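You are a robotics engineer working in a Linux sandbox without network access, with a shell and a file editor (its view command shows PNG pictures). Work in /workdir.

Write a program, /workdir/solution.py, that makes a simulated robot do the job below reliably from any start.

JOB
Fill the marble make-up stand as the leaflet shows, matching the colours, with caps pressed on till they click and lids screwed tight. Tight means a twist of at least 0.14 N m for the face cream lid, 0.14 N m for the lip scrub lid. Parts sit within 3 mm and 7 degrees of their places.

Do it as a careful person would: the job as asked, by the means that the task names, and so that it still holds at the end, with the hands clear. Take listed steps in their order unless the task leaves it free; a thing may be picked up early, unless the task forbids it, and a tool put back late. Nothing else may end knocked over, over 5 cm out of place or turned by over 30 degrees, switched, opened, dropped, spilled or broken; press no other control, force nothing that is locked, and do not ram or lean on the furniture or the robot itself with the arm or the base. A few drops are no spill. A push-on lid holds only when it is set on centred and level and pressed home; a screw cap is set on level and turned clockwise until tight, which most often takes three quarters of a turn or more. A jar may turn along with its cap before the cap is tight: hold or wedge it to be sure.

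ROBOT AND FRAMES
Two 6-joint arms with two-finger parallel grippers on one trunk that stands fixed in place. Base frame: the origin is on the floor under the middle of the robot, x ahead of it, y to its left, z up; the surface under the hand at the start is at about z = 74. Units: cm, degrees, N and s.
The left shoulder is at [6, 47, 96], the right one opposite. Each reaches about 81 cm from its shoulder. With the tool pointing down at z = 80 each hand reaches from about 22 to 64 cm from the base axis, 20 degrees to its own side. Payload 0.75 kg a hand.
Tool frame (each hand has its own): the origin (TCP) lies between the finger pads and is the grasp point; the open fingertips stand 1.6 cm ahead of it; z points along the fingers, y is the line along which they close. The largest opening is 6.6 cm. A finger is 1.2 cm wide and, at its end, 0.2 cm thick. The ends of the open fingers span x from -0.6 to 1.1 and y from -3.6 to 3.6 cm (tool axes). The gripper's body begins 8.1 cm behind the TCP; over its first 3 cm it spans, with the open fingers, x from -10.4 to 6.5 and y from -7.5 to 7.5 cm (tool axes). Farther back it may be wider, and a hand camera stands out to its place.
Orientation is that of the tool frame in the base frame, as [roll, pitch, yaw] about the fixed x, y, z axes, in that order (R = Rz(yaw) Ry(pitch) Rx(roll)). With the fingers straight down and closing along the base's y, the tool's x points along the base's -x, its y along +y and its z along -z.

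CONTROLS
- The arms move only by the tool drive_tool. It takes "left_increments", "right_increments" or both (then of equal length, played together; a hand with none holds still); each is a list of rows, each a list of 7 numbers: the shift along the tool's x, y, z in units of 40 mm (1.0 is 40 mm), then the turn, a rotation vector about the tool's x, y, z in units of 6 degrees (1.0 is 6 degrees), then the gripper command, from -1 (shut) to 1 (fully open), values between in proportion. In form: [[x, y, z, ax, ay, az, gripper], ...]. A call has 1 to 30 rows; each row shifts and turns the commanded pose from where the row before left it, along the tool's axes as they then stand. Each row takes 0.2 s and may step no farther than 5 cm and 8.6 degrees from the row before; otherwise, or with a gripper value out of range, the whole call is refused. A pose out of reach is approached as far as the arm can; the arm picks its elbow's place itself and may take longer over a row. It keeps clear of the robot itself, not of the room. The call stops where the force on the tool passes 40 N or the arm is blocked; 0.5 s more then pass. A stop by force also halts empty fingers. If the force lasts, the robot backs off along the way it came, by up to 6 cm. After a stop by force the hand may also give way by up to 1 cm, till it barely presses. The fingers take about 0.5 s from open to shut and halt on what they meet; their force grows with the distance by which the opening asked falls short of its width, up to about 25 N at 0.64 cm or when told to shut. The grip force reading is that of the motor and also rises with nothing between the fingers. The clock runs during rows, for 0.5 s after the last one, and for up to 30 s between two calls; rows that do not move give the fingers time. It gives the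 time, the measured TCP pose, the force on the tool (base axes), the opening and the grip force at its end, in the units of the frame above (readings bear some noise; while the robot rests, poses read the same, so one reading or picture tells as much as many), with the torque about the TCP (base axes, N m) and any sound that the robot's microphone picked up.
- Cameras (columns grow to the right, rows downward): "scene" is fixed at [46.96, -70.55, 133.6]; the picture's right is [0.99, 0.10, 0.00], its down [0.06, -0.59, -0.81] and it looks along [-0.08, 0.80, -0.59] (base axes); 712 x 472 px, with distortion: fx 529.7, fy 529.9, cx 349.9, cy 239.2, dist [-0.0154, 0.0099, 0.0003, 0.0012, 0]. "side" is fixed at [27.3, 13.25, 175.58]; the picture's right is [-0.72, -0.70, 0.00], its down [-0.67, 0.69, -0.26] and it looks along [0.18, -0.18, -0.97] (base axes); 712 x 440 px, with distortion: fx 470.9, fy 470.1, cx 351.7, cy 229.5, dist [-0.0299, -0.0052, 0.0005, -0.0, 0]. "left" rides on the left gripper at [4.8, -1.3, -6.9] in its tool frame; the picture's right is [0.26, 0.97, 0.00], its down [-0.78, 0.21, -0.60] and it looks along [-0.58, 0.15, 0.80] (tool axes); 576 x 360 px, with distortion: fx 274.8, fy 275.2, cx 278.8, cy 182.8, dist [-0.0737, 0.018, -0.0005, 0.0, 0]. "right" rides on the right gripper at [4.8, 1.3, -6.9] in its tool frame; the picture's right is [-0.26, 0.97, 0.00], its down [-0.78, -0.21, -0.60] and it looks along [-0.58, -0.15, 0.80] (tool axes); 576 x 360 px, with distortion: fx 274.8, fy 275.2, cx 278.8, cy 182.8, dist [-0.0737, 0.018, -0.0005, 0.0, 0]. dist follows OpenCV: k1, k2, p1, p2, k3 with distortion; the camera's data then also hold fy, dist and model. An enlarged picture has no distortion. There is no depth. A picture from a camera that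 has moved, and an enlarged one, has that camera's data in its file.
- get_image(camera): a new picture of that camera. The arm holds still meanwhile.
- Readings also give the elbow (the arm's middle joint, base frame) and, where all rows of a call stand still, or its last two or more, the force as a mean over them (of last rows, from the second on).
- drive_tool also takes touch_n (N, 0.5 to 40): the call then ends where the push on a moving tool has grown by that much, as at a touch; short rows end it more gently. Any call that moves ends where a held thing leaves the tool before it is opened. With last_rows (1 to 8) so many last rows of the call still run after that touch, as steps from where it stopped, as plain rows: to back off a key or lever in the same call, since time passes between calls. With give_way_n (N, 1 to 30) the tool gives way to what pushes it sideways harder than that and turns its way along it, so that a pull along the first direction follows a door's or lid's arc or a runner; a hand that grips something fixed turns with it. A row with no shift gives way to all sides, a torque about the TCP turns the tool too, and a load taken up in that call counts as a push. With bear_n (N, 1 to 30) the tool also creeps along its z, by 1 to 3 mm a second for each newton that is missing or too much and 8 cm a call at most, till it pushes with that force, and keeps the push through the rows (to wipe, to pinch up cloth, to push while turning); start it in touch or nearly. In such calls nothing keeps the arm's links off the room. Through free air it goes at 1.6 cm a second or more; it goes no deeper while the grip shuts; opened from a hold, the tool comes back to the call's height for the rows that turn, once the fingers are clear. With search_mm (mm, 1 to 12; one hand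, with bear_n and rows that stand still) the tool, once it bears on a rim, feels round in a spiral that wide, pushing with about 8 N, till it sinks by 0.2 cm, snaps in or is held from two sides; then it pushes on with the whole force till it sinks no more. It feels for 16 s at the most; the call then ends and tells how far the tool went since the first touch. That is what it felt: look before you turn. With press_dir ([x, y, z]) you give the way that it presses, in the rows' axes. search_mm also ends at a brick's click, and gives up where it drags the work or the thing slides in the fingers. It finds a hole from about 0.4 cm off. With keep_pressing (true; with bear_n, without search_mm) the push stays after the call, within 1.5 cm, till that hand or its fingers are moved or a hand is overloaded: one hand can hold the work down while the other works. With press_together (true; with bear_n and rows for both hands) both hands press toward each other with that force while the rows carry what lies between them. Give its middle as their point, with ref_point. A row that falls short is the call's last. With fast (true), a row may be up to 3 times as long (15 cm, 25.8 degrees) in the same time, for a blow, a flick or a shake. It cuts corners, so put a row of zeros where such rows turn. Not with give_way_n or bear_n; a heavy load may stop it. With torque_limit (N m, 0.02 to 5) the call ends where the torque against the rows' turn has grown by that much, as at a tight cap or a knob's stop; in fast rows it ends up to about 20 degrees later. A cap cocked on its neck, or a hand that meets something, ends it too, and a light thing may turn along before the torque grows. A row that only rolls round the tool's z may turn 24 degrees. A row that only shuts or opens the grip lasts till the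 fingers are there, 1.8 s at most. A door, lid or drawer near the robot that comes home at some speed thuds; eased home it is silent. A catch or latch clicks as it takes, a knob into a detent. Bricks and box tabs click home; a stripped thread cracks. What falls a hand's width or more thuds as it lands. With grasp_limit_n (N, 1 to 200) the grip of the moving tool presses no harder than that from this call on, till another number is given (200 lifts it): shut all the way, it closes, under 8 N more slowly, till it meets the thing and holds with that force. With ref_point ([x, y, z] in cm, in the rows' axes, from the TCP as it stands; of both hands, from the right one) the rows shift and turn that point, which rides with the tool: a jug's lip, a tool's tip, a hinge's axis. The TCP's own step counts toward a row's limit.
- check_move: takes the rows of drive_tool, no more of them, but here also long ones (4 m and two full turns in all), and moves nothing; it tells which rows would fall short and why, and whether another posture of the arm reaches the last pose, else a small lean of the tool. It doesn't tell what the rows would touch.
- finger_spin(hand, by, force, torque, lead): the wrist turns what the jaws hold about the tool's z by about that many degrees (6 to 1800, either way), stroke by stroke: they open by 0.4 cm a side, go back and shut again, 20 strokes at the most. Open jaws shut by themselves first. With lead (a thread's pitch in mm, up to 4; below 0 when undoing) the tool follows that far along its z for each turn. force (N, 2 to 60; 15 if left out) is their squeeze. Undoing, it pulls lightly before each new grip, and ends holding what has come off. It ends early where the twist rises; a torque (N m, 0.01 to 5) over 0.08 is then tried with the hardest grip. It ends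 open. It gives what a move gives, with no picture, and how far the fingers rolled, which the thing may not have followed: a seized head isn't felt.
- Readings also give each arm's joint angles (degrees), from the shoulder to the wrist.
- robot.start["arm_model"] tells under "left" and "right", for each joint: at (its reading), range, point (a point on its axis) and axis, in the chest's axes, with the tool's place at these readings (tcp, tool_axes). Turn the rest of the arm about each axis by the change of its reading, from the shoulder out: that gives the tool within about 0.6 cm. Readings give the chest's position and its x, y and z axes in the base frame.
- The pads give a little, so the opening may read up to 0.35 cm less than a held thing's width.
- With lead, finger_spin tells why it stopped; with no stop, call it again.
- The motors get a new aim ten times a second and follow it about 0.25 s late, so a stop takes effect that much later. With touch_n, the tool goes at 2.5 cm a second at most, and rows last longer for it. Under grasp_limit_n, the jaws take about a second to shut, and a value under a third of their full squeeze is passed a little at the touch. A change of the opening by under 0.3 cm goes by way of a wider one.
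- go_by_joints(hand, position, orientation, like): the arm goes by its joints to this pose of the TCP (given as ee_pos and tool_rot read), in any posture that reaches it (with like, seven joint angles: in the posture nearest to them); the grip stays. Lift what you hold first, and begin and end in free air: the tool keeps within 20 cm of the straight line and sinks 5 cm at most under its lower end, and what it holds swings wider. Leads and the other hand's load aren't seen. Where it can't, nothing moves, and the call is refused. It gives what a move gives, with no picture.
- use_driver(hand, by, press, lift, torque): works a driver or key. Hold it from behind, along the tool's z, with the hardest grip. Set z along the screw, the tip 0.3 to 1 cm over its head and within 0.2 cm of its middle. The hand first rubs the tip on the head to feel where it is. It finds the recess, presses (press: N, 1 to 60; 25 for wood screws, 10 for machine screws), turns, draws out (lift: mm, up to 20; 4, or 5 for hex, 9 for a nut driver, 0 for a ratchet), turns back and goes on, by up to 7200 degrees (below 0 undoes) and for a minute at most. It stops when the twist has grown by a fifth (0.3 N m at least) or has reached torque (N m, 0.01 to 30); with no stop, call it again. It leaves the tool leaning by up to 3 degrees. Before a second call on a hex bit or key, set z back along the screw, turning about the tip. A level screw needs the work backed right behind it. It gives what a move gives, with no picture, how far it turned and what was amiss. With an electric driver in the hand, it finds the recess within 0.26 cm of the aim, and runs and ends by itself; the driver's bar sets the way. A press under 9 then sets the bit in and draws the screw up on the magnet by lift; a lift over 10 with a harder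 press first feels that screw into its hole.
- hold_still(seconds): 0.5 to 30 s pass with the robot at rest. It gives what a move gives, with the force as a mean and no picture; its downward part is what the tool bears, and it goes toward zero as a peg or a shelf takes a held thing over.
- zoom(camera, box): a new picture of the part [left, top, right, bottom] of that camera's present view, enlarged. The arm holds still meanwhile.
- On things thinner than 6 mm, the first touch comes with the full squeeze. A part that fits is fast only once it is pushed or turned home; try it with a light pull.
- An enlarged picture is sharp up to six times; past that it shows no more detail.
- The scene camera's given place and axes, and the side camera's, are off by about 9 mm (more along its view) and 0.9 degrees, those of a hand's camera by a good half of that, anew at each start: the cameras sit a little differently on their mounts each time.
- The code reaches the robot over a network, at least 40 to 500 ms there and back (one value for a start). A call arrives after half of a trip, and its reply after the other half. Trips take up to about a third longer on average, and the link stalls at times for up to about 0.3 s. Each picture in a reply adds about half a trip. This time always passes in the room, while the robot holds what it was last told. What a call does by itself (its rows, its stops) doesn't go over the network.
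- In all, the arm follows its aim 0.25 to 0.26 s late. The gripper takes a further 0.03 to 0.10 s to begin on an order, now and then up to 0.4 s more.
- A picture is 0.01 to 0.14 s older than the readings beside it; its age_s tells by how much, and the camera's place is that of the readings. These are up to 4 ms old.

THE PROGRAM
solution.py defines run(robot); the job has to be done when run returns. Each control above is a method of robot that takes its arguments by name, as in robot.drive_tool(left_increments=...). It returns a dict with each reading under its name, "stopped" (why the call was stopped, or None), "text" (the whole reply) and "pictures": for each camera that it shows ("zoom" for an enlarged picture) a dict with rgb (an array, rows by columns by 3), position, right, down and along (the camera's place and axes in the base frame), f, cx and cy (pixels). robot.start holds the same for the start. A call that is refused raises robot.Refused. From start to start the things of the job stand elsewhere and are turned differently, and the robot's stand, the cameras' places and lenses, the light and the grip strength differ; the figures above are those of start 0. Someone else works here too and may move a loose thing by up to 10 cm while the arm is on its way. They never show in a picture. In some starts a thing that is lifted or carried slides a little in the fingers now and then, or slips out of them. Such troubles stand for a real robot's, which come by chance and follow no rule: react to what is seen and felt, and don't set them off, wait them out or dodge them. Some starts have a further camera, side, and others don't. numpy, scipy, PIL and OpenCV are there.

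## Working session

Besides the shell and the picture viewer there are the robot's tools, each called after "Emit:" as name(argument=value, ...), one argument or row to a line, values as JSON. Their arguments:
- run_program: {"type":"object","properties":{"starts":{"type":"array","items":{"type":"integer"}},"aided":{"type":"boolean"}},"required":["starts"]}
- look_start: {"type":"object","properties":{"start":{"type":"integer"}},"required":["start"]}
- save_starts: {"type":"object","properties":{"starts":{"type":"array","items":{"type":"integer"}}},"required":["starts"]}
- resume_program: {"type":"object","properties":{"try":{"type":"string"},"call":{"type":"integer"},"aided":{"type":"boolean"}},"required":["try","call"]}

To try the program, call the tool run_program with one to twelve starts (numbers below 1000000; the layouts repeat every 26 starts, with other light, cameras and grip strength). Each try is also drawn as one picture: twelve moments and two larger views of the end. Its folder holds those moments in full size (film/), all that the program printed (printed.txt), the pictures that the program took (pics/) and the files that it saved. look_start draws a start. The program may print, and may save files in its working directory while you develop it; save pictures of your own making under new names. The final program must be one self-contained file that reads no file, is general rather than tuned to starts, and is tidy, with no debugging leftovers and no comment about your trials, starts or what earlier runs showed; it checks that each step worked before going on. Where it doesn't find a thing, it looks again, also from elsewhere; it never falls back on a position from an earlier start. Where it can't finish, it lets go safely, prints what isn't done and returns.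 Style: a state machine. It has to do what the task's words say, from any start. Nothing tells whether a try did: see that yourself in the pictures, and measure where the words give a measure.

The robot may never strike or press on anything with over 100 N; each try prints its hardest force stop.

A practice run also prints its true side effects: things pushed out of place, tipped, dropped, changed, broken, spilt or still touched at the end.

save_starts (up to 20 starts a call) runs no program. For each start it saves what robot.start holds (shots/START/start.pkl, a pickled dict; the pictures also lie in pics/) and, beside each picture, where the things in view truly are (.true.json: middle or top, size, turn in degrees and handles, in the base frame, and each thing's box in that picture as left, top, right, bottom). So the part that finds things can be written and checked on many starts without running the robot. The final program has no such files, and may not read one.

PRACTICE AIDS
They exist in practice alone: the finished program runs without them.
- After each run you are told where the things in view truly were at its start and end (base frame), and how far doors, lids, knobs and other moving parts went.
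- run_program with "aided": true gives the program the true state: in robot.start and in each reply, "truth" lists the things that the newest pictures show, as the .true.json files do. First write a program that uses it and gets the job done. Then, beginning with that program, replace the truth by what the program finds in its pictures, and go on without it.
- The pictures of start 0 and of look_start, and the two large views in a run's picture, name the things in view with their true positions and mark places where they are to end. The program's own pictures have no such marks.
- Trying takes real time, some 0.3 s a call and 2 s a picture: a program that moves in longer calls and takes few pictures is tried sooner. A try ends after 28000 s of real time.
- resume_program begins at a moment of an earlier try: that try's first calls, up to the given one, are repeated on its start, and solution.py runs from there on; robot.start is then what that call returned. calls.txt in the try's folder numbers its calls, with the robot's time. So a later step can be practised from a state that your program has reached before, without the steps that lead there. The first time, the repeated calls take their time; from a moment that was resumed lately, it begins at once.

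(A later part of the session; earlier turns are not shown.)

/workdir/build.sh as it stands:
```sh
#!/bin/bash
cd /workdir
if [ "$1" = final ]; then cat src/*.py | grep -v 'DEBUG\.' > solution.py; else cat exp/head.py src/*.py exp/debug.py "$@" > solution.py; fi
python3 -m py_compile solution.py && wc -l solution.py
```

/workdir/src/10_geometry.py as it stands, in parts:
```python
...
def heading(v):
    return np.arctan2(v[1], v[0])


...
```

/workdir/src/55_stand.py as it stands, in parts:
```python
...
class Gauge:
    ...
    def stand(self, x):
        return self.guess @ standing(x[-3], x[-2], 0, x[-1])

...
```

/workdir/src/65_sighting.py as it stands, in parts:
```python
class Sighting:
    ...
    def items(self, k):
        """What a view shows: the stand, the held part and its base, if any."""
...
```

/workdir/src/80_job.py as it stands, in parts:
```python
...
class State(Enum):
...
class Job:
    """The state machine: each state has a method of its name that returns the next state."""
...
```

```bash
cd /workdir && ls shots/14/pics shots/22/pics; cat exp/head.py; cat exp/debug.py; ls exp; cat shots/14/pics/000_scene.true.json | head -c 1500
```

```text
shots/14/pics:
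000_left.json
000_left.png
000_left.true.json
000_right.json
000_right.png
000_right.true.json
000_scene.json
000_scene.png
000_scene.true.json
000_side.json
000_side.png
000_side.true.json

shots/22/pics:
000_left.json
000_left.png
000_left.true.json
000_right.json
000_right.png
000_right.true.json
000_scene.json
000_scene.png
000_scene.true.json
000_side.json
000_side.png
000_side.true.json
import os,sys
print('numpy loaded before:','numpy' in sys.modules,os.environ.get('OMP_NUM_THREADS'),os.environ.get('OPENBLAS_NUM_THREADS'),os.cpu_count())
os.environ['OMP_NUM_THREADS']=os.environ['OPENBLAS_NUM_THREADS']='1'
import cv2;cv2.setNumThreads(1)
import resource,pickle,time,traceback
np.set_printoptions(precision=1,suppress=True,linewidth=170)
class Debug:
    def __init__(s): s.n=0;s.job=None;s.T={};s.t0=time.time()
    def tname(s,p):
        pre={'teal':'face cream','yellow':'lip scrub'}
        return 'powder brush' if p.kind=='brush' else f'{pre[p.colour]} {p.kind}' if p.colour in pre else f'{p.colour} lipstick'+(' cap' if p.kind=='cap' else '')
    def reply(s): return max((a.reply for a in s.job.arms),key=lambda r:r['time_s'])
    def truth(s,name):
        t=[t for t in s.reply().get('truth') or [] if t['name']==name];return t[0] if t else s.T.get(name)
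    def say(s,*a): print('   ',*a)
    def rel(s,part):
        t=s.truth(s.tname(part))
        return f"TRUE {t['centre']} foot {t['foot_top_z'][0]} tilt {t['tilt']} yaw {t['yaw']}" if t else ''
    def state(s,job,state):
        s.job=job;L=job.leg;s.st=state.name
        if state.name=='PICK': print(f"== t={s.reply()['time_s']} real={time.time()-s.t0:.0f} cpu={time.process_time():.0f} mem={resource.getrusage(0).ru_maxrss//1024} PICK {job.part.name} at {job.part.pose[:3,3]} lean {lean(job.part.pose):.0f} {L.arm.side} cost {L.cost:.1f} tilt {np.degrees(np.arctan2(-L.pick[2,0],-L.pick[2,2])):.0f} grip {L.grip.height} halt {None if L.halt is None else (L.halt[:3,3],round(lean(L.halt)))}")
        elif state.name in('SEARCH','RECOVER','EXAMINE','SET_DOWN','INSPECT','FINISH'): print('==',s.reply()['time_s'],state.name,job.part and job.part.name,job.part and s.rel(job.part))
    def trouble(s,e):
        if not isinstance(e,Trouble): print(traceback.format_exc())
        print('!!',s.reply().get('heard',''),end=' ')
    def hand(s,job,tag):
        a=job.arm;r=a.reply;o=a.offset(job.tool,job.held[:3,3])*10 if tag in('gate','down','pressed') else ''
        print('   ',tag,o,'op',a.opening,'push',a.push,s.rel(job.part),a.heard)
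    def turn(s,job,total):
        t=s.truth(s.tname(job.part));a=job.arm
        if a.roll_torque>.17 or total%120==0: print('    turn',total,'tw %.2f'%a.roll_torque,(t['foot_top_z'][0],t['yaw'],t['tilt']) if t else '',a.reply.get('heard',''))
    def draw(s,v,shape,T,im,col=(0,255,0)):
        for p in shape:
            P=apply(T,p.points)
            if P[:,2].min()<.5: continue
            uv,h=v.outline(P); cv2.polylines(im,[np.round(np.clip(uv[h],-1e4,1e4)*16).astype(np.int32)],True,col,1,cv2.LINE_AA,4)
    def image(s,v): return np.clip(v.rgb*v.gain*1.25,0,255).astype(np.uint8).copy()
    def save(s,ims,tag):
        s.n+=1;h=min(i.shape[0] for i in ims);cv2.imwrite(f'd{s.n:03d}_{tag}.jpg'.replace(' ','_'),np.hstack([i[:h][::-1,::-1] for i in ims])[...,::-1]);return f'd{s.n}'
    def seen(s,v,part,pose,mark):
        im=s.image(v);s.draw(v,part.shape,part.seen_in(v,pose),im)
        print('    seen',mark and round(mark,2),(pose-part.pose)[:3,3]*10,s.save([im],'seen_'+part.name))
    def seat(s,views,part,pose,mark,off):
        ims=[s.image(v) for v in views]
        for v,im in zip(views,ims): s.draw(v,part.shape,part.seen_in(v,pose),im)
        print('    seat',mark and round(mark,2),off[:3]*10,'lean %.1f'%lean(pose),s.save(ims,'seat_'+part.name))
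    def found(s,scene,part,mark):
        t=s.truth(s.tname(part));e=norm(part.middle()-t['centre']) if t else -1
        if s.job.part or e>.3 or mark<.6: print('    found',part.name,'%.2f'%mark,part.middle(),'lean %.0f'%lean(part.pose),'err %.2f'%e,s.rel(part))
    def updated(s,v,scene,gone,marks):
        low={p.name:round(m,2) for p,m in marks.items() if m is not None and m<.4}
        if gone or low:
            im=s.image(v)
            for p in scene.known(): s.draw(v,p.shape,p.seen_in(v,p.pose),im)
            print('    update gone',[(p.name,s.rel(p)) for p in gone],low,s.save([im],'update'))
    def held(s,S,items):
        ims=[s.image(v) for v in S.views];sh=[];x=S.x
        for v,shape,pose,clear in items:
            im=ims[S.views.index(v)];s.draw(v,shape,pose(x),im);c=v.contour(shape,pose(x),3,clear);sh.append(f'{(np.abs(v.misfit(c,pose(x)))<1.5).sum()}/{c.offered}')
            for p in c.found: cv2.circle(im,tuple(np.round(p).astype(int)),1,(255,0,255),-1)
        P=S.tool@S.slipped(x[3:9]);t=s.truth(s.tname(S.part));St=s.truth('marble make-up stand');e=''
        if t and St: e=f"err {(S.part.middle(P)-t['centre']-(S.stand(x)[:3,3]+UP*1.5-St['centre']))*10} truetilt {t['tilt']}"
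        print('    held stand',x[:2]*10,'slip',x[3:6]*10,np.degrees(x[6:9]),*(['base',x[9:11]*10,np.degrees(x[11:13])] if S.base else []),*sh,'lean %.1f'%lean(P),e,s.save(ims,'held_'+S.part.name))
    def studied(s,scene,views,part,pose,mark,m0):
        t=s.truth(s.tname(part));ims=[s.image(v) for v in views]
        for v,im in zip(views,ims): s.draw(v,part.shape,part.seen_in(v,pose),im)
        print('    studied',part.name,len(views),'%.2f %.2f'%(mark,m0),part.middle(pose),'lean %.0f yaw %.0f'%(lean(pose),np.degrees(heading(pose[:,2]))),s.rel(part),s.save(ims,'study_'+part.name))
    def end(s,scene,v,part,pose,uv,spreads):
        im=s.image(v);s.draw(v,part.shape,part.seen_in(v,pose),im);im[:123,:123]=cv2.resize(sample(s.image(v),uv),(123,123))
        n=s.save([im],'end_'+part.name);print('    end',spreads and '%.2f'%min(spreads),n)
        pickle.dump(dict(rgb=v.rgb,gain=v.gain,uv=uv),open(n+'_end.pkl','wb'))
    def keep(s,scene,views):
        s.k=getattr(s,'k',0)+1
        if s.k<2 and views: pickle.dump(dict(views=[dict(pic=v.pic,gain=v.gain,pose=v.pose,tool=v.tool,clear=v.clear>.5,opening=v.opening) for v in views],truth=dict(s.T),stand=scene.stand,leaflet=scene.leaflet,colours=scene.colours,parts=[(p.pose,p.placed) for p in scene.parts]),open(f'views{s.k:02d}.pkl','wb'))
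    def watch(s,arm,r):
        job=s.job
        if not job: return
        held=s.tname(job.part) if job.part and job.leg and (job.held is not None or s.st in('TIGHTEN','RELEASE')) else None
        for t in r.get('truth') or []:
            n=t['name'];o=s.T.get(n);s.T[n]=t
            if n==held:
                if arm is job.arm and job.held is not None and s.st in('PICK','CARRY','AIM'):
                    rel=apply(inverse(arm.pose),t['centre'])
                    if s.inhand is not None and norm(rel-s.inhand)>(1.2 if s.st=='CARRY' else .45): print('    ~~',r['time_s'],s.st,'INHAND',n,(rel-s.inhand)*10,t['centre'],'tilt',t['tilt'],'op',arm.opening,'stop',r['stopped'],r.get('heard',''))
                    s.inhand=rel
            elif o and (norm(np.subtract(t['centre'],o['centre']))>.35 or abs(t['tilt']-o['tilt'])>8): print('    ~~',r['time_s'],s.st,'MOVED',n,o['centre'],'->',t['centre'],'tilt',t['tilt'],'yaw',t['yaw'],r.get('heard',''))
        if not held: s.inhand=None
        if r.get('stopped'): print('    ~~',r['time_s'],'STOP',r['stopped'],'op',arm.opening,'tcp',arm.pose[:3,3],r.get('heard',''))
DEBUG=Debug();DEBUG.inhand=None;DEBUG.st=''
_read=Arm.read
def _rd(a,r): _read(a,r);DEBUG.watch(a,r)
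Arm.read=_rd
_vi=View.__init__
def _v(v,pic,gain): _vi(v,pic,gain);v.pic=dict(rgb=v.rgb,f=pic['f'],cx=pic['cx'],cy=pic['cy'])
View.__init__=_v
_run=run
def run(robot):
    try: _run(robot)
    finally: print(' '*2500)
base.py
debug.py
e1.py
e2.py
e20.py
e21.py
e22.py
e23.py
e3.py
e4.py
e5.py
e5b.py
e6.py
e7.py
e8.py
head.py
inject.py
kin.py
q1.py
{"time_s": 0.0, "things": [{"name": "marble make-up stand", "centre": [54.2, 5.2, 75.5], "size": [27.0, 15.0, 3.0], "yaw": -84.0, "tilt": 0, "foot_top_z": [74.0, 77.0], "box": [249, 211, 387, 347]}, {"name": "red lipstick", "centre": [58.9, 29.4, 77.2], "size": [2.0, 2.0, 6.3], "yaw": -74.0, "tilt": 0, "foot_top_z": [74.0, 80.3], "box": [213, 342, 228, 370]}, {"name": "orange lipstick", "centre": [37.5, 31.1, 77.2], "size": [2.0, 2.0, 6.3], "yaw": -116.0, "tilt": 0, "foot_top_z": [74.0, 80.3], "box": [318, 413, 332, 440]}, {"name": "pink lipstick", "centre": [39.9, 22.1, 77.2], "size": [2.0, 2.0, 6.3], "yaw": -67.0, "tilt": 0, "foot_top_z": [74.0, 80.3], "box": [335, 360, 348, 387]}, {"name": "purple lipstick", "centre": [55.9, 23.7, 77.2], "size": [2.0, 2.0, 6.3], "yaw": -126.0, "tilt": 0, "foot_top_z": [74.0, 80.3], "box": [248, 324, 262, 352]}, {"name": "brown lipstick", "centre": [53.9, 34.7, 77.2], "size": [2.0, 2.0, 6.3], "yaw": -108.0, "tilt": 0, "foot_top_z": [74.0, 80.3], "box": [216, 382, 232, 409]}, {"name": "face cream pot", "centre": [59.5, -14.7, 75.8], "size": [4.2, 4.2, 3.7], "yaw": -77.0, "tilt": 0, "foot_top_z": [74.0, 77.7], "box": [338, 188, 363, 214]}, {"name": "lip scrub pot", "centre": [65.0, 28.0, 75.8], "size": [4.2, 4.2, 3.7], "yaw": -92.0, "tilt": 0, "foot_top_z": [74.0, 77.7], "box": [179, 321, 216, 357]}, {"name": "powder brush", "centre": [67.9, -4.2, 78.1], "size": [3.3, 3.3, 8.1], "yaw": -80.0, "tilt":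 0, "foot_top_z": [74.0, 82.1], "box": [279
```

View /workdir/runs/022_start14/film.png

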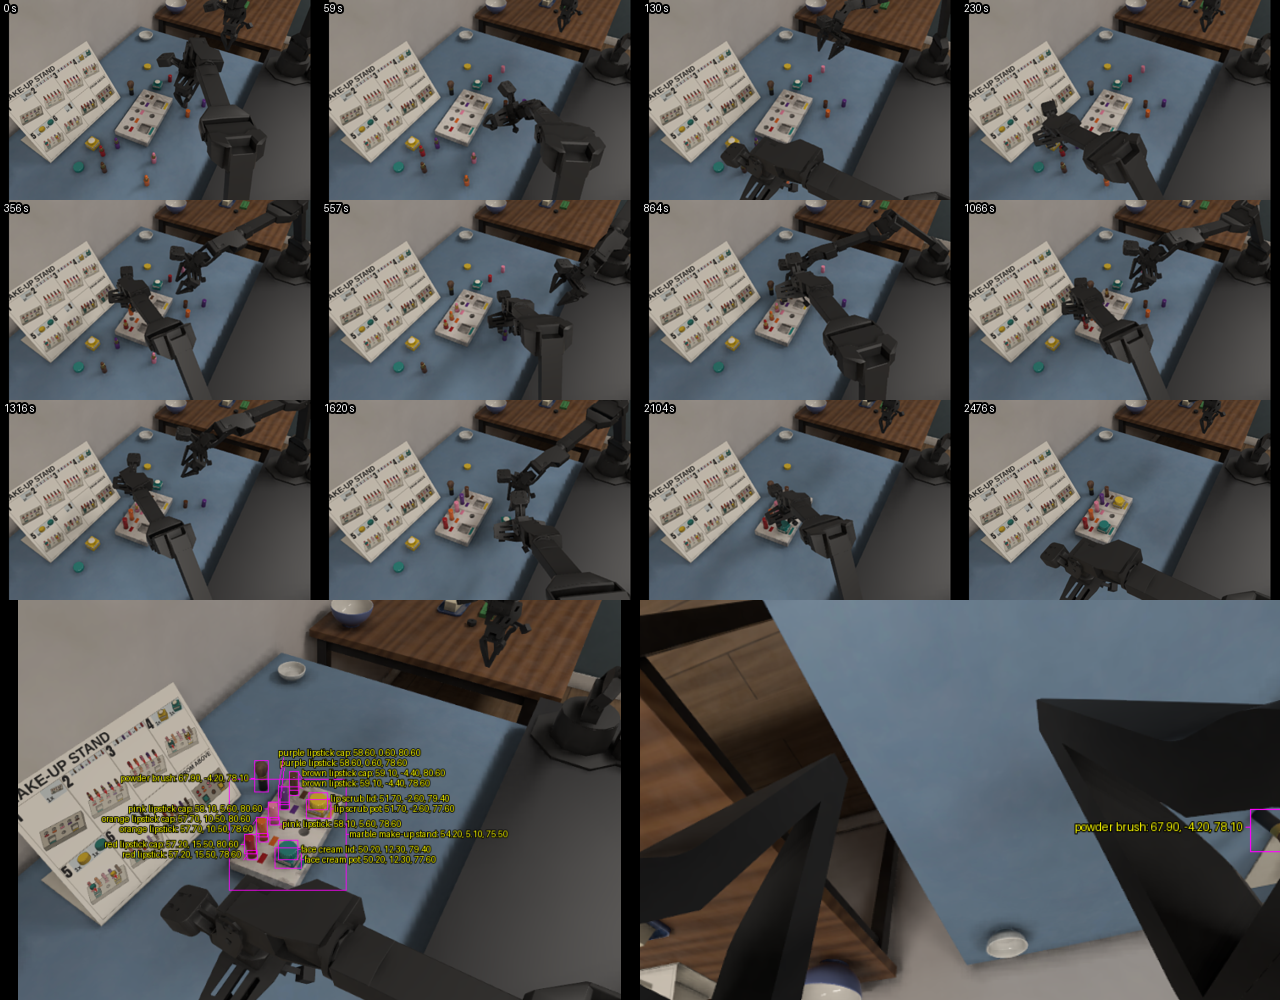

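```bash
cd /workdir && cat > exp/e24.py <<'EOF'
def _choose(self):
    sc=self.scene
    print('LEAF',sc.leaflet[:2,3],round(np.degrees(heading(sc.leaflet[:,0]))),'STAND',sc.stand[:3,3],'missing',[p.name for p in sc.parts if p.pose is None])
    pickle.dump(dict(stand=sc.stand,leaflet=sc.leaflet,colours=sc.colours,parts=[p.pose for p in sc.parts],arms=[(a.errors,a.base) for a in self.arms],start={k:v for k,v in self.arms[0].robot.start.items()}),open('scene.pkl','wb'))
    return State.FINISH
Job.choose=_choose
EOF
./build.sh exp/e24.py
```

```text
2301 solution.py
```

Emit:
run_program(
  starts=[39,40,41,42,43,44,45,46,47,48],
  aided=true,
)

```text
start 39: the program ran to its end; ended at 225 s after 79 calls; force stops 0; side effects: none; picture: runs/024_start39/film.png
truly, at the start (base frame, cm): marble make-up stand middle [55.8, 5.8, 75.5], turned -80.0 degrees; red lipstick middle [55.2, 24.1, 77.2], turned -70.0 degrees; orange lipstick middle [37.6, 26.4, 77.2], turned -84.0 degrees; pink lipstick middle [43.1, 17.9, 77.2], turned -80.0 degrees; purple lipstick middle [48.1, 26.4, 77.2], turned -108.0 degrees; brown lipstick middle [50.2, 30.8, 77.2], turned -85.0 degrees; face cream pot middle [58.3, -13.4, 75.8], turned -65.0 degrees; lip scrub pot middle [61.7, 25.1, 75.8], turned -105.0 degrees; powder brush middle [69.9, -8.4, 78.1], turned -91.0 degrees; red lipstick cap middle [54.7, -20.6, 75.9], turned -82.0 degrees; orange lipstick cap middle [39.6, -13.9, 75.9], turned -104.0 degrees; pink lipstick cap middle [56.9, -31.0, 75.9], turned -56.0 degrees; purple lipstick cap middle [34.8, -18.9, 75.9], turned -110.0 degrees; brown lipstick cap middle [46.2, -12.7, 75.9], turned -100.0 degrees; face cream lid middle [58.1, 35.5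, 74.7], turned -113.0 degrees; lip scrub lid middle [69.2, -17.4, 74.7], turned -118.0 degrees
truly, at the end (base frame, cm): marble make-up stand middle [55.8, 5.8, 75.5], turned -80.0 degrees; red lipstick middle [55.2, 24.1, 77.2], turned -70.0 degrees; orange lipstick middle [37.6, 26.4, 77.2], turned -84.0 degrees; pink lipstick middle [43.1, 17.9, 77.2], turned -80.0 degrees; purple lipstick middle [48.1, 26.4, 77.2], turned -108.0 degrees; brown lipstick middle [50.2, 30.8, 77.2], turned -85.0 degrees; face cream pot middle [58.3, -13.4, 75.8], turned -65.0 degrees; lip scrub pot middle [61.7, 25.1, 75.8], turned -105.0 degrees; powder brush middle [69.9, -8.4, 78.1], turned -91.0 degrees; red lipstick cap middle [54.7, -20.6, 75.9], turned -82.0 degrees; orange lipstick cap middle [39.6, -13.9, 75.9], turned -104.0 degrees; pink lipstick cap middle [56.9, -31.0, 75.9], turned -56.0 degrees; purple lipstick cap middle [34.8, -18.9, 75.9], turned -110.0 degrees; brown lipstick cap middle [46.2, -12.7, 75.9], turned -100.0 degrees; face cream lid middle [58.1, 35.5, 74.7], turned -113.0 degrees; lip scrub lid middle [69.2, -17.4, 74.7], turned -118.0 degrees

start 40: the program ran to its end; ended at 209 s after 79 calls; force stops 0; side effects: none; picture: runs/024_start40/film.png
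truly, at the start (base frame, cm): marble make-up stand middle [54.2, 5.2, 75.5], turned -84.0 degrees; red lipstick middle [58.9, 29.4, 77.2], turned -74.0 degrees; orange lipstick middle [37.5, 31.1, 77.2], turned -116.0 degrees; pink lipstick middle [39.9, 22.1, 77.2], turned -67.0 degrees; purple lipstick middle [55.9, 23.7, 77.2], turned -126.0 degrees; brown lipstick middle [53.9, 34.7, 77.2], turned -108.0 degrees; face cream pot middle [59.5, -14.7, 75.8], turned -77.0 degrees; lip scrub pot middle [65.0, 28.0, 75.8], turned -92.0 degrees; powder brush middle [67.9, -4.2, 78.1], turned -80.0 degrees; red lipstick cap middle [56.2, -21.6, 75.9], turned -55.0 degrees; orange lipstick cap middle [38.4, -4.9, 75.9], turned -128.0 degrees; pink lipstick cap middle [53.6, -31.3, 75.9], turned -83.0 degrees; purple lipstick cap middle [34.6, -14.1, 75.9], turned -125.0 degrees; brown lipstick cap middle [41.7, -9.5, 75.9], turned -102.0 degrees; face cream lid middle [63.2, 38.6, 74.7], turned -77.0 degrees; lip scrub lid middle [71.8, -25.2, 74.7], turned -71.0 degrees
truly, at the end (base frame, cm): marble make-up stand middle [54.2, 5.2, 75.5], turned -84.0 degrees; red lipstick middle [58.9, 29.4, 77.2], turned -74.0 degrees; orange lipstick middle [37.5, 31.1, 77.2], turned -116.0 degrees; pink lipstick middle [39.9, 22.1, 77.2], turned -67.0 degrees; purple lipstick middle [55.9, 23.7, 77.2], turned -126.0 degrees; brown lipstick middle [53.9, 34.7, 77.2], turned -108.0 degrees; face cream pot middle [59.5, -14.7, 75.8], turned -77.0 degrees; lip scrub pot middle [65.0, 28.0, 75.8], turned -92.0 degrees; powder brush middle [67.9, -4.2, 78.1], turned -80.0 degrees; red lipstick cap middle [56.2, -21.6, 75.9], turned -55.0 degrees; orange lipstick cap middle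 [38.4, -4.9, 75.9], turned -128.0 degrees; pink lipstick cap middle [53.6, -31.3, 75.9], turned -83.0 degrees; purple lipstick cap middle [34.6, -14.1, 75.9], turned -125.0 degrees; brown lipstick cap middle [41.7, -9.5, 75.9], turned -102.0 degrees; face cream lid middle [63.2, 38.6, 74.7], turned -77.0 degrees; lip scrub lid middle [71.8, -25.2, 74.7], turned -71.0 degrees

start 41: the program ran to its end; ended at 198 s after 79 calls; force stops 0; side effects: none; picture: runs/024_start41/film.png
truly, at the start (base frame, cm): marble make-up stand middle [56.3, 16.0, 75.5], turned -97.0 degrees; red lipstick middle [40.9, 29.8, 77.2], turned -125.0 degrees; orange lipstick middle [39.9, 35.8, 77.2], turned -117.0 degrees; pink lipstick middle [56.2, 37.8, 77.2], turned -97.0 degrees; purple lipstick middle [54.5, 42.1, 77.2], turned -82.0 degrees; brown lipstick middle [34.3, 37.7, 77.2], turned -65.0 degrees; face cream pot middle [62.6, -8.5, 75.8], turned -66.0 degrees; lip scrub pot middle [61.6, 34.5, 75.8], turned -107.0 degrees; powder brush middle [66.0, -1.8, 78.1], turned -95.0 degrees; red lipstick cap middle [57.5, -2.2, 75.9], turned -60.0 degrees; orange lipstick cap middle [55.6, -9.9, 75.9], turned -55.0 degrees; pink lipstick cap middle [57.5, -20.2, 75.9], turned -58.0 degrees; purple lipstick cap middle [43.0, -7.6, 75.9], turned -50.0 degrees; brown lipstick cap middle [41.3, 1.8, 75.9], turned -85.0 degrees; face cream lid middle [59.3, 50.4, 74.7], turned -103.0 degrees; lip scrub lid middle [64.5, -17.0, 74.7], turned -123.0 degrees
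truly, at the end (base frame, cm): marble make-up stand middle [56.3, 16.0, 75.5], turned -97.0 degrees; red lipstick middle [40.9, 29.8, 77.2], turned -125.0 degrees; orange lipstick middle [39.9, 35.8, 77.2], turned -117.0 degrees; pink lipstick middle [56.2, 37.8, 77.2], turned -97.0 degrees; purple lipstick middle [54.5, 42.1, 77.2], turned -82.0 degrees; brown lipstick middle [34.3, 37.7, 77.2], turned -65.0 degrees; face cream pot middle [62.6, -8.5, 75.8], turned -66.0 degrees; lip scrub pot middle [61.6, 34.5, 75.8], turned -107.0 degrees; powder brush middle [66.0, -1.8, 78.1], turned -95.0 degrees; red lipstick cap middle [57.5, -2.2, 75.9], turned -60.0 degrees; orange lipstick cap middle [55.6, -9.9, 75.9], turned -55.0 degrees; pink lipstick cap middle [57.5, -20.2, 75.9], turned -58.0 degrees; purple lipstick cap middle [43.0, -7.6, 75.9], turned -50.0 degrees; brown lipstick cap middle [41.3, 1.8, 75.9], turned -85.0 degrees; face cream lid middle [59.3, 50.4, 74.7], turned -103.0 degrees; lip scrub lid middle [64.5, -17.0, 74.7], turned -123.0 degrees

start 42: the program ran to its end; ended at 210 s after 79 calls; force stops 0; side effects: none; picture: runs/024_start42/film.png
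truly, at the start (base frame, cm): marble make-up stand middle [56.1, 5.2, 75.5], turned -99.0 degrees; red lipstick middle [41.1, 19.1, 77.2], turned -96.0 degrees; orange lipstick middle [48.1, 38.6, 77.2], turned -82.0 degrees; pink lipstick middle [40.2, 27.0, 77.2], turned -118.0 degrees; purple lipstick middle [51.7, 26.7, 77.2], turned -113.0 degrees; brown lipstick middle [33.8, 18.3, 77.2], turned -52.0 degrees; face cream pot middle [61.7, -19.2, 75.8], turned -78.0 degrees; lip scrub pot middle [58.6, 26.5, 75.8], turned -117.0 degrees; powder brush middle [67.9, -12.8, 78.1], turned -94.0 degrees; red lipstick cap middle [51.4, -24.2, 75.9], turned -85.0 degrees; orange lipstick cap middle [56.2, -20.7, 75.9], turned -112.0 degrees; pink lipstick cap middle [41.3, -14.7, 75.9], turned -78.0 degrees; purple lipstick cap middle [59.6, -26.4, 75.9], turned -71.0 degrees; brown lipstick cap middle [53.6, -14.8, 75.9], turned -57.0 degrees; face cream lid middle [69.3, 30.4, 74.7], turned -115.0 degrees; lip scrub lid middle [68.1, -28.5, 74.7], turned -82.0 degrees
truly, at the end (base frame, cm): marble make-up stand middle [56.1, 5.2, 75.5], turned -99.0 degrees; red lipstick middle [41.1, 19.1, 77.2], turned -96.0 degrees; orange lipstick middle [48.1, 38.6, 77.2], turned -82.0 degrees; pink lipstick middle [40.2, 27.0, 77.2], turned -118.0 degrees; purple lipstick middle [51.7, 26.7, 77.2], turned -113.0 degrees; brown lipstick middle [33.8, 18.3, 77.2], turned -52.0 degrees; face cream pot middle [61.7, -19.2, 75.8], turned -78.0 degrees; lip scrub pot middle [58.6, 26.5, 75.8], turned -117.0 degrees; powder brush middle [67.9, -12.8, 78.1], turned -94.0 degrees; red lipstick cap middle [51.4, -24.2, 75.9], turned -85.0 degrees; orange lipstick cap middle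 [56.2, -20.7, 75.9], turned -112.0 degrees; pink lipstick cap middle [41.3, -14.7, 75.9], turned -78.0 degrees; purple lipstick cap middle [59.6, -26.4, 75.9], turned -71.0 degrees; brown lipstick cap middle [53.6, -14.8, 75.9], turned -57.0 degrees; face cream lid middle [69.3, 30.4, 74.7], turned -115.0 degrees; lip scrub lid middle [68.1, -28.5, 74.7], turned -82.0 degrees

start 43: the program ran to its end; ended at 201 s after 79 calls; force stops 0; side effects: none; picture: runs/024_start43/film.png
truly, at the start (base frame, cm): marble make-up stand middle [51.6, -4.4, 75.5], turned -106.0 degrees; red lipstick middle [51.8, 14.6, 77.2], turned -86.0 degrees; orange lipstick middle [50.9, 32.1, 77.2], turned -92.0 degrees; pink lipstick middle [37.6, 14.8, 77.2], turned -118.0 degrees; purple lipstick middle [52.3, 24.3, 77.2], turned -94.0 degrees; brown lipstick middle [41.6, 19.7, 77.2], turned -76.0 degrees; face cream pot middle [60.8, -24.4, 75.8], turned -119.0 degrees; lip scrub pot middle [59.9, 17.8, 75.8], turned -119.0 degrees; powder brush middle [68.9, -16.4, 78.1], turned -105.0 degrees; red lipstick cap middle [51.0, -29.7, 75.9], turned -80.0 degrees; orange lipstick cap middle [38.8, -23.9, 75.9], turned -61.0 degrees; pink lipstick cap middle [43.4, -26.7, 75.9], turned -56.0 degrees; purple lipstick cap middle [34.8, -28.5, 75.9], turned -80.0 degrees; brown lipstick cap middle [60.6, -30.1, 75.9], turned -88.0 degrees; face cream lid middle [59.8, 26.5, 74.7], turned -63.0 degrees; lip scrub lid middle [71.8, -24.4, 74.7], turned -117.0 degrees
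truly, at the end (base frame, cm): marble make-up stand middle [51.6, -4.4, 75.5], turned -106.0 degrees; red lipstick middle [51.8, 14.6, 77.2], turned -86.0 degrees; orange lipstick middle [50.9, 32.1, 77.2], turned -92.0 degrees; pink lipstick middle [37.6, 14.8, 77.2], turned -118.0 degrees; purple lipstick middle [52.3, 24.3, 77.2], turned -94.0 degrees; brown lipstick middle [41.6, 19.7, 77.2], turned -76.0 degrees; face cream pot middle [60.8, -24.4, 75.8], turned -119.0 degrees; lip scrub pot middle [59.9, 17.8, 75.8], turned -119.0 degrees; powder brush middle [68.9, -16.4, 78.1], turned -105.0 degrees; red lipstick cap middle [51.0, -29.7, 75.9], turned -80.0 degrees; orange lipstick cap middle [38.8, -23.9, 75.9], turned -61.0 degrees; pink lipstick cap middle [43.4, -26.7, 75.9], turned -56.0 degrees; purple lipstick cap middle [34.8, -28.5, 75.9], turned -80.0 degrees; brown lipstick cap middle [60.6, -30.1, 75.9], turned -88.0 degrees; face cream lid middle [59.8, 26.5, 74.7], turned -63.0 degrees; lip scrub lid middle [71.8, -24.4, 74.7], turned -117.0 degrees

start 44: the program ran to its end; ended at 206 s after 79 calls; force stops 0; side effects: none; picture: runs/024_start44/film.png
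truly, at the start (base frame, cm): marble make-up stand middle [56.5, 6.1, 75.5], turned -96.0 degrees; red lipstick middle [44.6, 16.4, 77.2], turned -61.0 degrees; orange lipstick middle [51.1, 27.7, 77.2], turned -91.0 degrees; pink lipstick middle [36.4, 14.9, 77.2], turned -126.0 degrees; purple lipstick middle [43.1, 21.8, 77.2], turned -129.0 degrees; brown lipstick middle [41.7, 29.4, 77.2], turned -118.0 degrees; face cream pot middle [67.0, -19.1, 75.8], turned -89.0 degrees; lip scrub pot middle [65.0, 27.7, 75.8], turned -87.0 degrees; powder brush middle [60.8, -15.4, 78.1], turned -123.0 degrees; red lipstick cap middle [55.7, -24.8, 75.9], turned -98.0 degrees; orange lipstick cap middle [38.8, -3.1, 75.9], turned -104.0 degrees; pink lipstick cap middle [39.6, -17.8, 75.9], turned -128.0 degrees; purple lipstick cap middle [47.8, -14.2, 75.9], turned -77.0 degrees; brown lipstick cap middle [51.9, -12.2, 75.9], turned -57.0 degrees; face cream lid middle [55.8, 39.0, 74.7], turned -94.0 degrees; lip scrub lid middle [68.6, -25.9, 74.7], turned -88.0 degrees
truly, at the end (base frame, cm): marble make-up stand middle [56.5, 6.1, 75.5], turned -96.0 degrees; red lipstick middle [44.6, 16.4, 77.2], turned -61.0 degrees; orange lipstick middle [51.1, 27.7, 77.2], turned -91.0 degrees; pink lipstick middle [36.4, 14.9, 77.2], turned -126.0 degrees; purple lipstick middle [43.1, 21.8, 77.2], turned -129.0 degrees; brown lipstick middle [41.7, 29.4, 77.2], turned -118.0 degrees; face cream pot middle [67.0, -19.1, 75.8], turned -89.0 degrees; lip scrub pot middle [65.0, 27.7, 75.8], turned -87.0 degrees; powder brush middle [60.8, -15.4, 78.1], turned -123.0 degrees; red lipstick cap middle [55.7, -24.8, 75.9], turned -98.0 degrees; orange lipstick cap middle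 [38.8, -3.1, 75.9], turned -104.0 degrees; pink lipstick cap middle [39.6, -17.8, 75.9], turned -128.0 degrees; purple lipstick cap middle [47.8, -14.2, 75.9], turned -77.0 degrees; brown lipstick cap middle [51.9, -12.2, 75.9], turned -57.0 degrees; face cream lid middle [55.8, 39.0, 74.7], turned -94.0 degrees; lip scrub lid middle [68.6, -25.9, 74.7], turned -88.0 degrees

start 45: the program ran to its end; ended at 200 s after 79 calls; force stops 0; side effects: none; picture: runs/024_start45/film.png
truly, at the start (base frame, cm): marble make-up stand middle [56.3, 5.9, 75.5], turned -92.0 degrees; red lipstick middle [54.9, 28.3, 77.2], turned -81.0 degrees; orange lipstick middle [39.1, 34.8, 77.2], turned -113.0 degrees; pink lipstick middle [34.4, 16.9, 77.2], turned -59.0 degrees; purple lipstick middle [51.9, 36.7, 77.2], turned -53.0 degrees; brown lipstick middle [44.3, 19.7, 77.2], turned -73.0 degrees; face cream pot middle [64.2, -19.0, 75.8], turned -82.0 degrees; lip scrub pot middle [60.0, 29.6, 75.8], turned -93.0 degrees; powder brush middle [57.7, -12.9, 78.1], turned -101.0 degrees; red lipstick cap middle [56.8, -21.2, 75.9], turned -88.0 degrees; orange lipstick cap middle [38.3, -11.8, 75.9], turned -130.0 degrees; pink lipstick cap middle [61.2, -24.4, 75.9], turned -80.0 degrees; purple lipstick cap middle [45.6, -16.5, 75.9], turned -127.0 degrees; brown lipstick cap middle [47.8, -11.9, 75.9], turned -91.0 degrees; face cream lid middle [57.6, 40.1, 74.7], turned -110.0 degrees; lip scrub lid middle [56.3, -30.1, 74.7], turned -71.0 degrees
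truly, at the end (base frame, cm): marble make-up stand middle [56.3, 5.9, 75.5], turned -92.0 degrees; red lipstick middle [54.9, 28.3, 77.2], turned -81.0 degrees; orange lipstick middle [39.1, 34.8, 77.2], turned -113.0 degrees; pink lipstick middle [34.4, 16.9, 77.2], turned -59.0 degrees; purple lipstick middle [51.9, 36.7, 77.2], turned -53.0 degrees; brown lipstick middle [44.3, 19.7, 77.2], turned -73.0 degrees; face cream pot middle [64.2, -19.0, 75.8], turned -82.0 degrees; lip scrub pot middle [60.0, 29.6, 75.8], turned -93.0 degrees; powder brush middle [57.7, -12.9, 78.1], turned -101.0 degrees; red lipstick cap middle [56.8, -21.2, 75.9], turned -88.0 degrees; orange lipstick cap middle [38.3, -11.8, 75.9], turned -130.0 degrees; pink lipstick cap middle [61.2, -24.4, 75.9], turned -80.0 degrees; purple lipstick cap middle [45.6, -16.5, 75.9], turned -127.0 degrees; brown lipstick cap middle [47.8, -11.9, 75.9], turned -91.0 degrees; face cream lid middle [57.6, 40.1, 74.7], turned -110.0 degrees; lip scrub lid middle [56.3, -30.1, 74.7], turned -71.0 degrees

start 46: the program ran to its end; ended at 206 s after 79 calls; force stops 0; side effects: none; picture: runs/024_start46/film.png
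truly, at the start (base frame, cm): marble make-up stand middle [58.3, 6.5, 75.5], turned -79.0 degrees; red lipstick middle [55.5, 25.0, 77.2], turned -68.0 degrees; orange lipstick middle [51.3, 40.6, 77.2], turned -92.0 degrees; pink lipstick middle [49.0, 24.9, 77.2], turned -63.0 degrees; purple lipstick middle [53.0, 34.3, 77.2], turned -111.0 degrees; brown lipstick middle [37.0, 22.8, 77.2], turned -102.0 degrees; face cream pot middle [59.4, -14.2, 75.8], turned -53.0 degrees; lip scrub pot middle [63.4, 27.6, 75.8], turned -66.0 degrees; powder brush middle [66.1, -18.2, 78.1], turned -116.0 degrees; red lipstick cap middle [52.4, -24.2, 75.9], turned -95.0 degrees; orange lipstick cap middle [44.2, -15.8, 75.9], turned -79.0 degrees; pink lipstick cap middle [45.2, -26.0, 75.9], turned -59.0 degrees; purple lipstick cap middle [39.0, -14.9, 75.9], turned -108.0 degrees; brown lipstick cap middle [50.5, -13.7, 75.9], turned -52.0 degrees; face cream lid middle [59.9, 39.2, 74.7], turned -76.0 degrees; lip scrub lid middle [62.1, -26.5, 74.7], turned -56.0 degrees
truly, at the end (base frame, cm): marble make-up stand middle [58.3, 6.5, 75.5], turned -79.0 degrees; red lipstick middle [55.5, 25.0, 77.2], turned -68.0 degrees; orange lipstick middle [51.3, 40.6, 77.2], turned -92.0 degrees; pink lipstick middle [49.0, 24.9, 77.2], turned -63.0 degrees; purple lipstick middle [53.0, 34.3, 77.2], turned -111.0 degrees; brown lipstick middle [37.0, 22.8, 77.2], turned -102.0 degrees; face cream pot middle [59.4, -14.2, 75.8], turned -53.0 degrees; lip scrub pot middle [63.4, 27.6, 75.8], turned -66.0 degrees; powder brush middle [66.1, -18.2, 78.1], turned -116.0 degrees; red lipstick cap middle [52.4, -24.2, 75.9], turned -95.0 degrees; orange lipstick cap middle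 [44.2, -15.8, 75.9], turned -79.0 degrees; pink lipstick cap middle [45.2, -26.0, 75.9], turned -59.0 degrees; purple lipstick cap middle [39.0, -14.9, 75.9], turned -108.0 degrees; brown lipstick cap middle [50.5, -13.7, 75.9], turned -52.0 degrees; face cream lid middle [59.9, 39.2, 74.7], turned -76.0 degrees; lip scrub lid middle [62.1, -26.5, 74.7], turned -56.0 degrees

start 47: the program ran to its end; ended at 197 s after 79 calls; force stops 0; side effects: none; picture: runs/024_start47/film.png
truly, at the start (base frame, cm): marble make-up stand middle [51.9, 8.2, 75.5], turned -89.0 degrees; red lipstick middle [41.3, 23.8, 77.2], turned -120.0 degrees; orange lipstick middle [46.9, 35.8, 77.2], turned -107.0 degrees; pink lipstick middle [47.3, 25.7, 77.2], turned -109.0 degrees; purple lipstick middle [51.3, 28.6, 77.2], turned -83.0 degrees; brown lipstick middle [53.1, 37.4, 77.2], turned -77.0 degrees; face cream pot middle [59.4, -12.7, 75.8], turned -78.0 degrees; lip scrub pot middle [61.4, 28.1, 75.8], turned -77.0 degrees; powder brush middle [65.8, -16.2, 78.1], turned -109.0 degrees; red lipstick cap middle [56.7, -23.9, 75.9], turned -121.0 degrees; orange lipstick cap middle [43.5, -15.9, 75.9], turned -100.0 degrees; pink lipstick cap middle [49.0, -27.0, 75.9], turned -79.0 degrees; purple lipstick cap middle [34.6, -18.4, 75.9], turned -79.0 degrees; brown lipstick cap middle [49.4, -11.3, 75.9], turned -71.0 degrees; face cream lid middle [61.1, 38.4, 74.7], turned -98.0 degrees; lip scrub lid middle [64.7, -24.9, 74.7], turned -73.0 degrees
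truly, at the end (base frame, cm): marble make-up stand middle [51.9, 8.2, 75.5], turned -89.0 degrees; red lipstick middle [41.3, 23.8, 77.2], turned -120.0 degrees; orange lipstick middle [46.9, 35.8, 77.2], turned -107.0 degrees; pink lipstick middle [47.3, 25.7, 77.2], turned -109.0 degrees; purple lipstick middle [51.3, 28.6, 77.2], turned -83.0 degrees; brown lipstick middle [53.1, 37.4, 77.2], turned -77.0 degrees; face cream pot middle [59.4, -12.7, 75.8], turned -78.0 degrees; lip scrub pot middle [61.4, 28.1, 75.8], turned -77.0 degrees; powder brush middle [65.8, -16.2, 78.1], turned -109.0 degrees; red lipstick cap middle [56.7, -23.9, 75.9], turned -121.0 degrees; orange lipstick cap middle [43.5, -15.9, 75.9], turned -100.0 degrees; pink lipstick cap middle [49.0, -27.0, 75.9], turned -79.0 degrees; purple lipstick cap middle [34.6, -18.4, 75.9], turned -79.0 degrees; brown lipstick cap middle [49.4, -11.3, 75.9], turned -71.0 degrees; face cream lid middle [61.1, 38.4, 74.7], turned -98.0 degrees; lip scrub lid middle [64.7, -24.9, 74.7], turned -73.0 degrees

start 48: the program ran to its end; ended at 199 s after 79 calls; force stops 0; side effects: none; picture: runs/024_start48/film.png
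truly, at the start (base frame, cm): marble make-up stand middle [53.6, 7.9, 75.5], turned -84.0 degrees; red lipstick middle [40.7, 15.0, 77.2], turned -82.0 degrees; orange lipstick middle [41.7, 26.1, 77.2], turned -102.0 degrees; pink lipstick middle [49.6, 25.8, 77.2], turned -84.0 degrees; purple lipstick middle [65.4, 29.0, 77.2], turned -128.0 degrees; brown lipstick middle [37.2, 22.9, 77.2], turned -81.0 degrees; face cream pot middle [64.7, -19.1, 75.8], turned -50.0 degrees; lip scrub pot middle [68.1, 18.8, 75.8], turned -115.0 degrees; powder brush middle [69.9, -12.3, 78.1], turned -76.0 degrees; red lipstick cap middle [42.2, -11.6, 75.9], turned -71.0 degrees; orange lipstick cap middle [52.9, -10.4, 75.9], turned -119.0 degrees; pink lipstick cap middle [40.7, -17.4, 75.9], turned -93.0 degrees; purple lipstick cap middle [46.4, -10.4, 75.9], turned -97.0 degrees; brown lipstick cap middle [55.1, -14.9, 75.9], turned -70.0 degrees; face cream lid middle [52.5, 32.1, 74.7], turned -72.0 degrees; lip scrub lid middle [58.2, -24.6, 74.7], turned -92.0 degrees
truly, at the end (base frame, cm): marble make-up stand middle [53.6, 7.9, 75.5], turned -84.0 degrees; red lipstick middle [40.7, 15.0, 77.2], turned -82.0 degrees; orange lipstick middle [41.7, 26.1, 77.2], turned -102.0 degrees; pink lipstick middle [49.6, 25.8, 77.2], turned -84.0 degrees; purple lipstick middle [65.4, 29.0, 77.2], turned -128.0 degrees; brown lipstick middle [37.2, 22.9, 77.2], turned -81.0 degrees; face cream pot middle [64.7, -19.1, 75.8], turned -50.0 degrees; lip scrub pot middle [68.1, 18.8, 75.8], turned -115.0 degrees; powder brush middle [69.9, -12.3, 78.1], turned -76.0 degrees; red lipstick cap middle [42.2, -11.6, 75.9], turned -71.0 degrees; orange lipstick cap middle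 [52.9, -10.4, 75.9], turned -119.0 degrees; pink lipstick cap middle [40.7, -17.4, 75.9], turned -93.0 degrees; purple lipstick cap middle [46.4, -10.4, 75.9], turned -97.0 degrees; brown lipstick cap middle [55.1, -14.9, 75.9], turned -70.0 degrees; face cream lid middle [52.5, 32.1, 74.7], turned -72.0 degrees; lip scrub lid middle [58.2, -24.6, 74.7], turned -92.0 degrees
```

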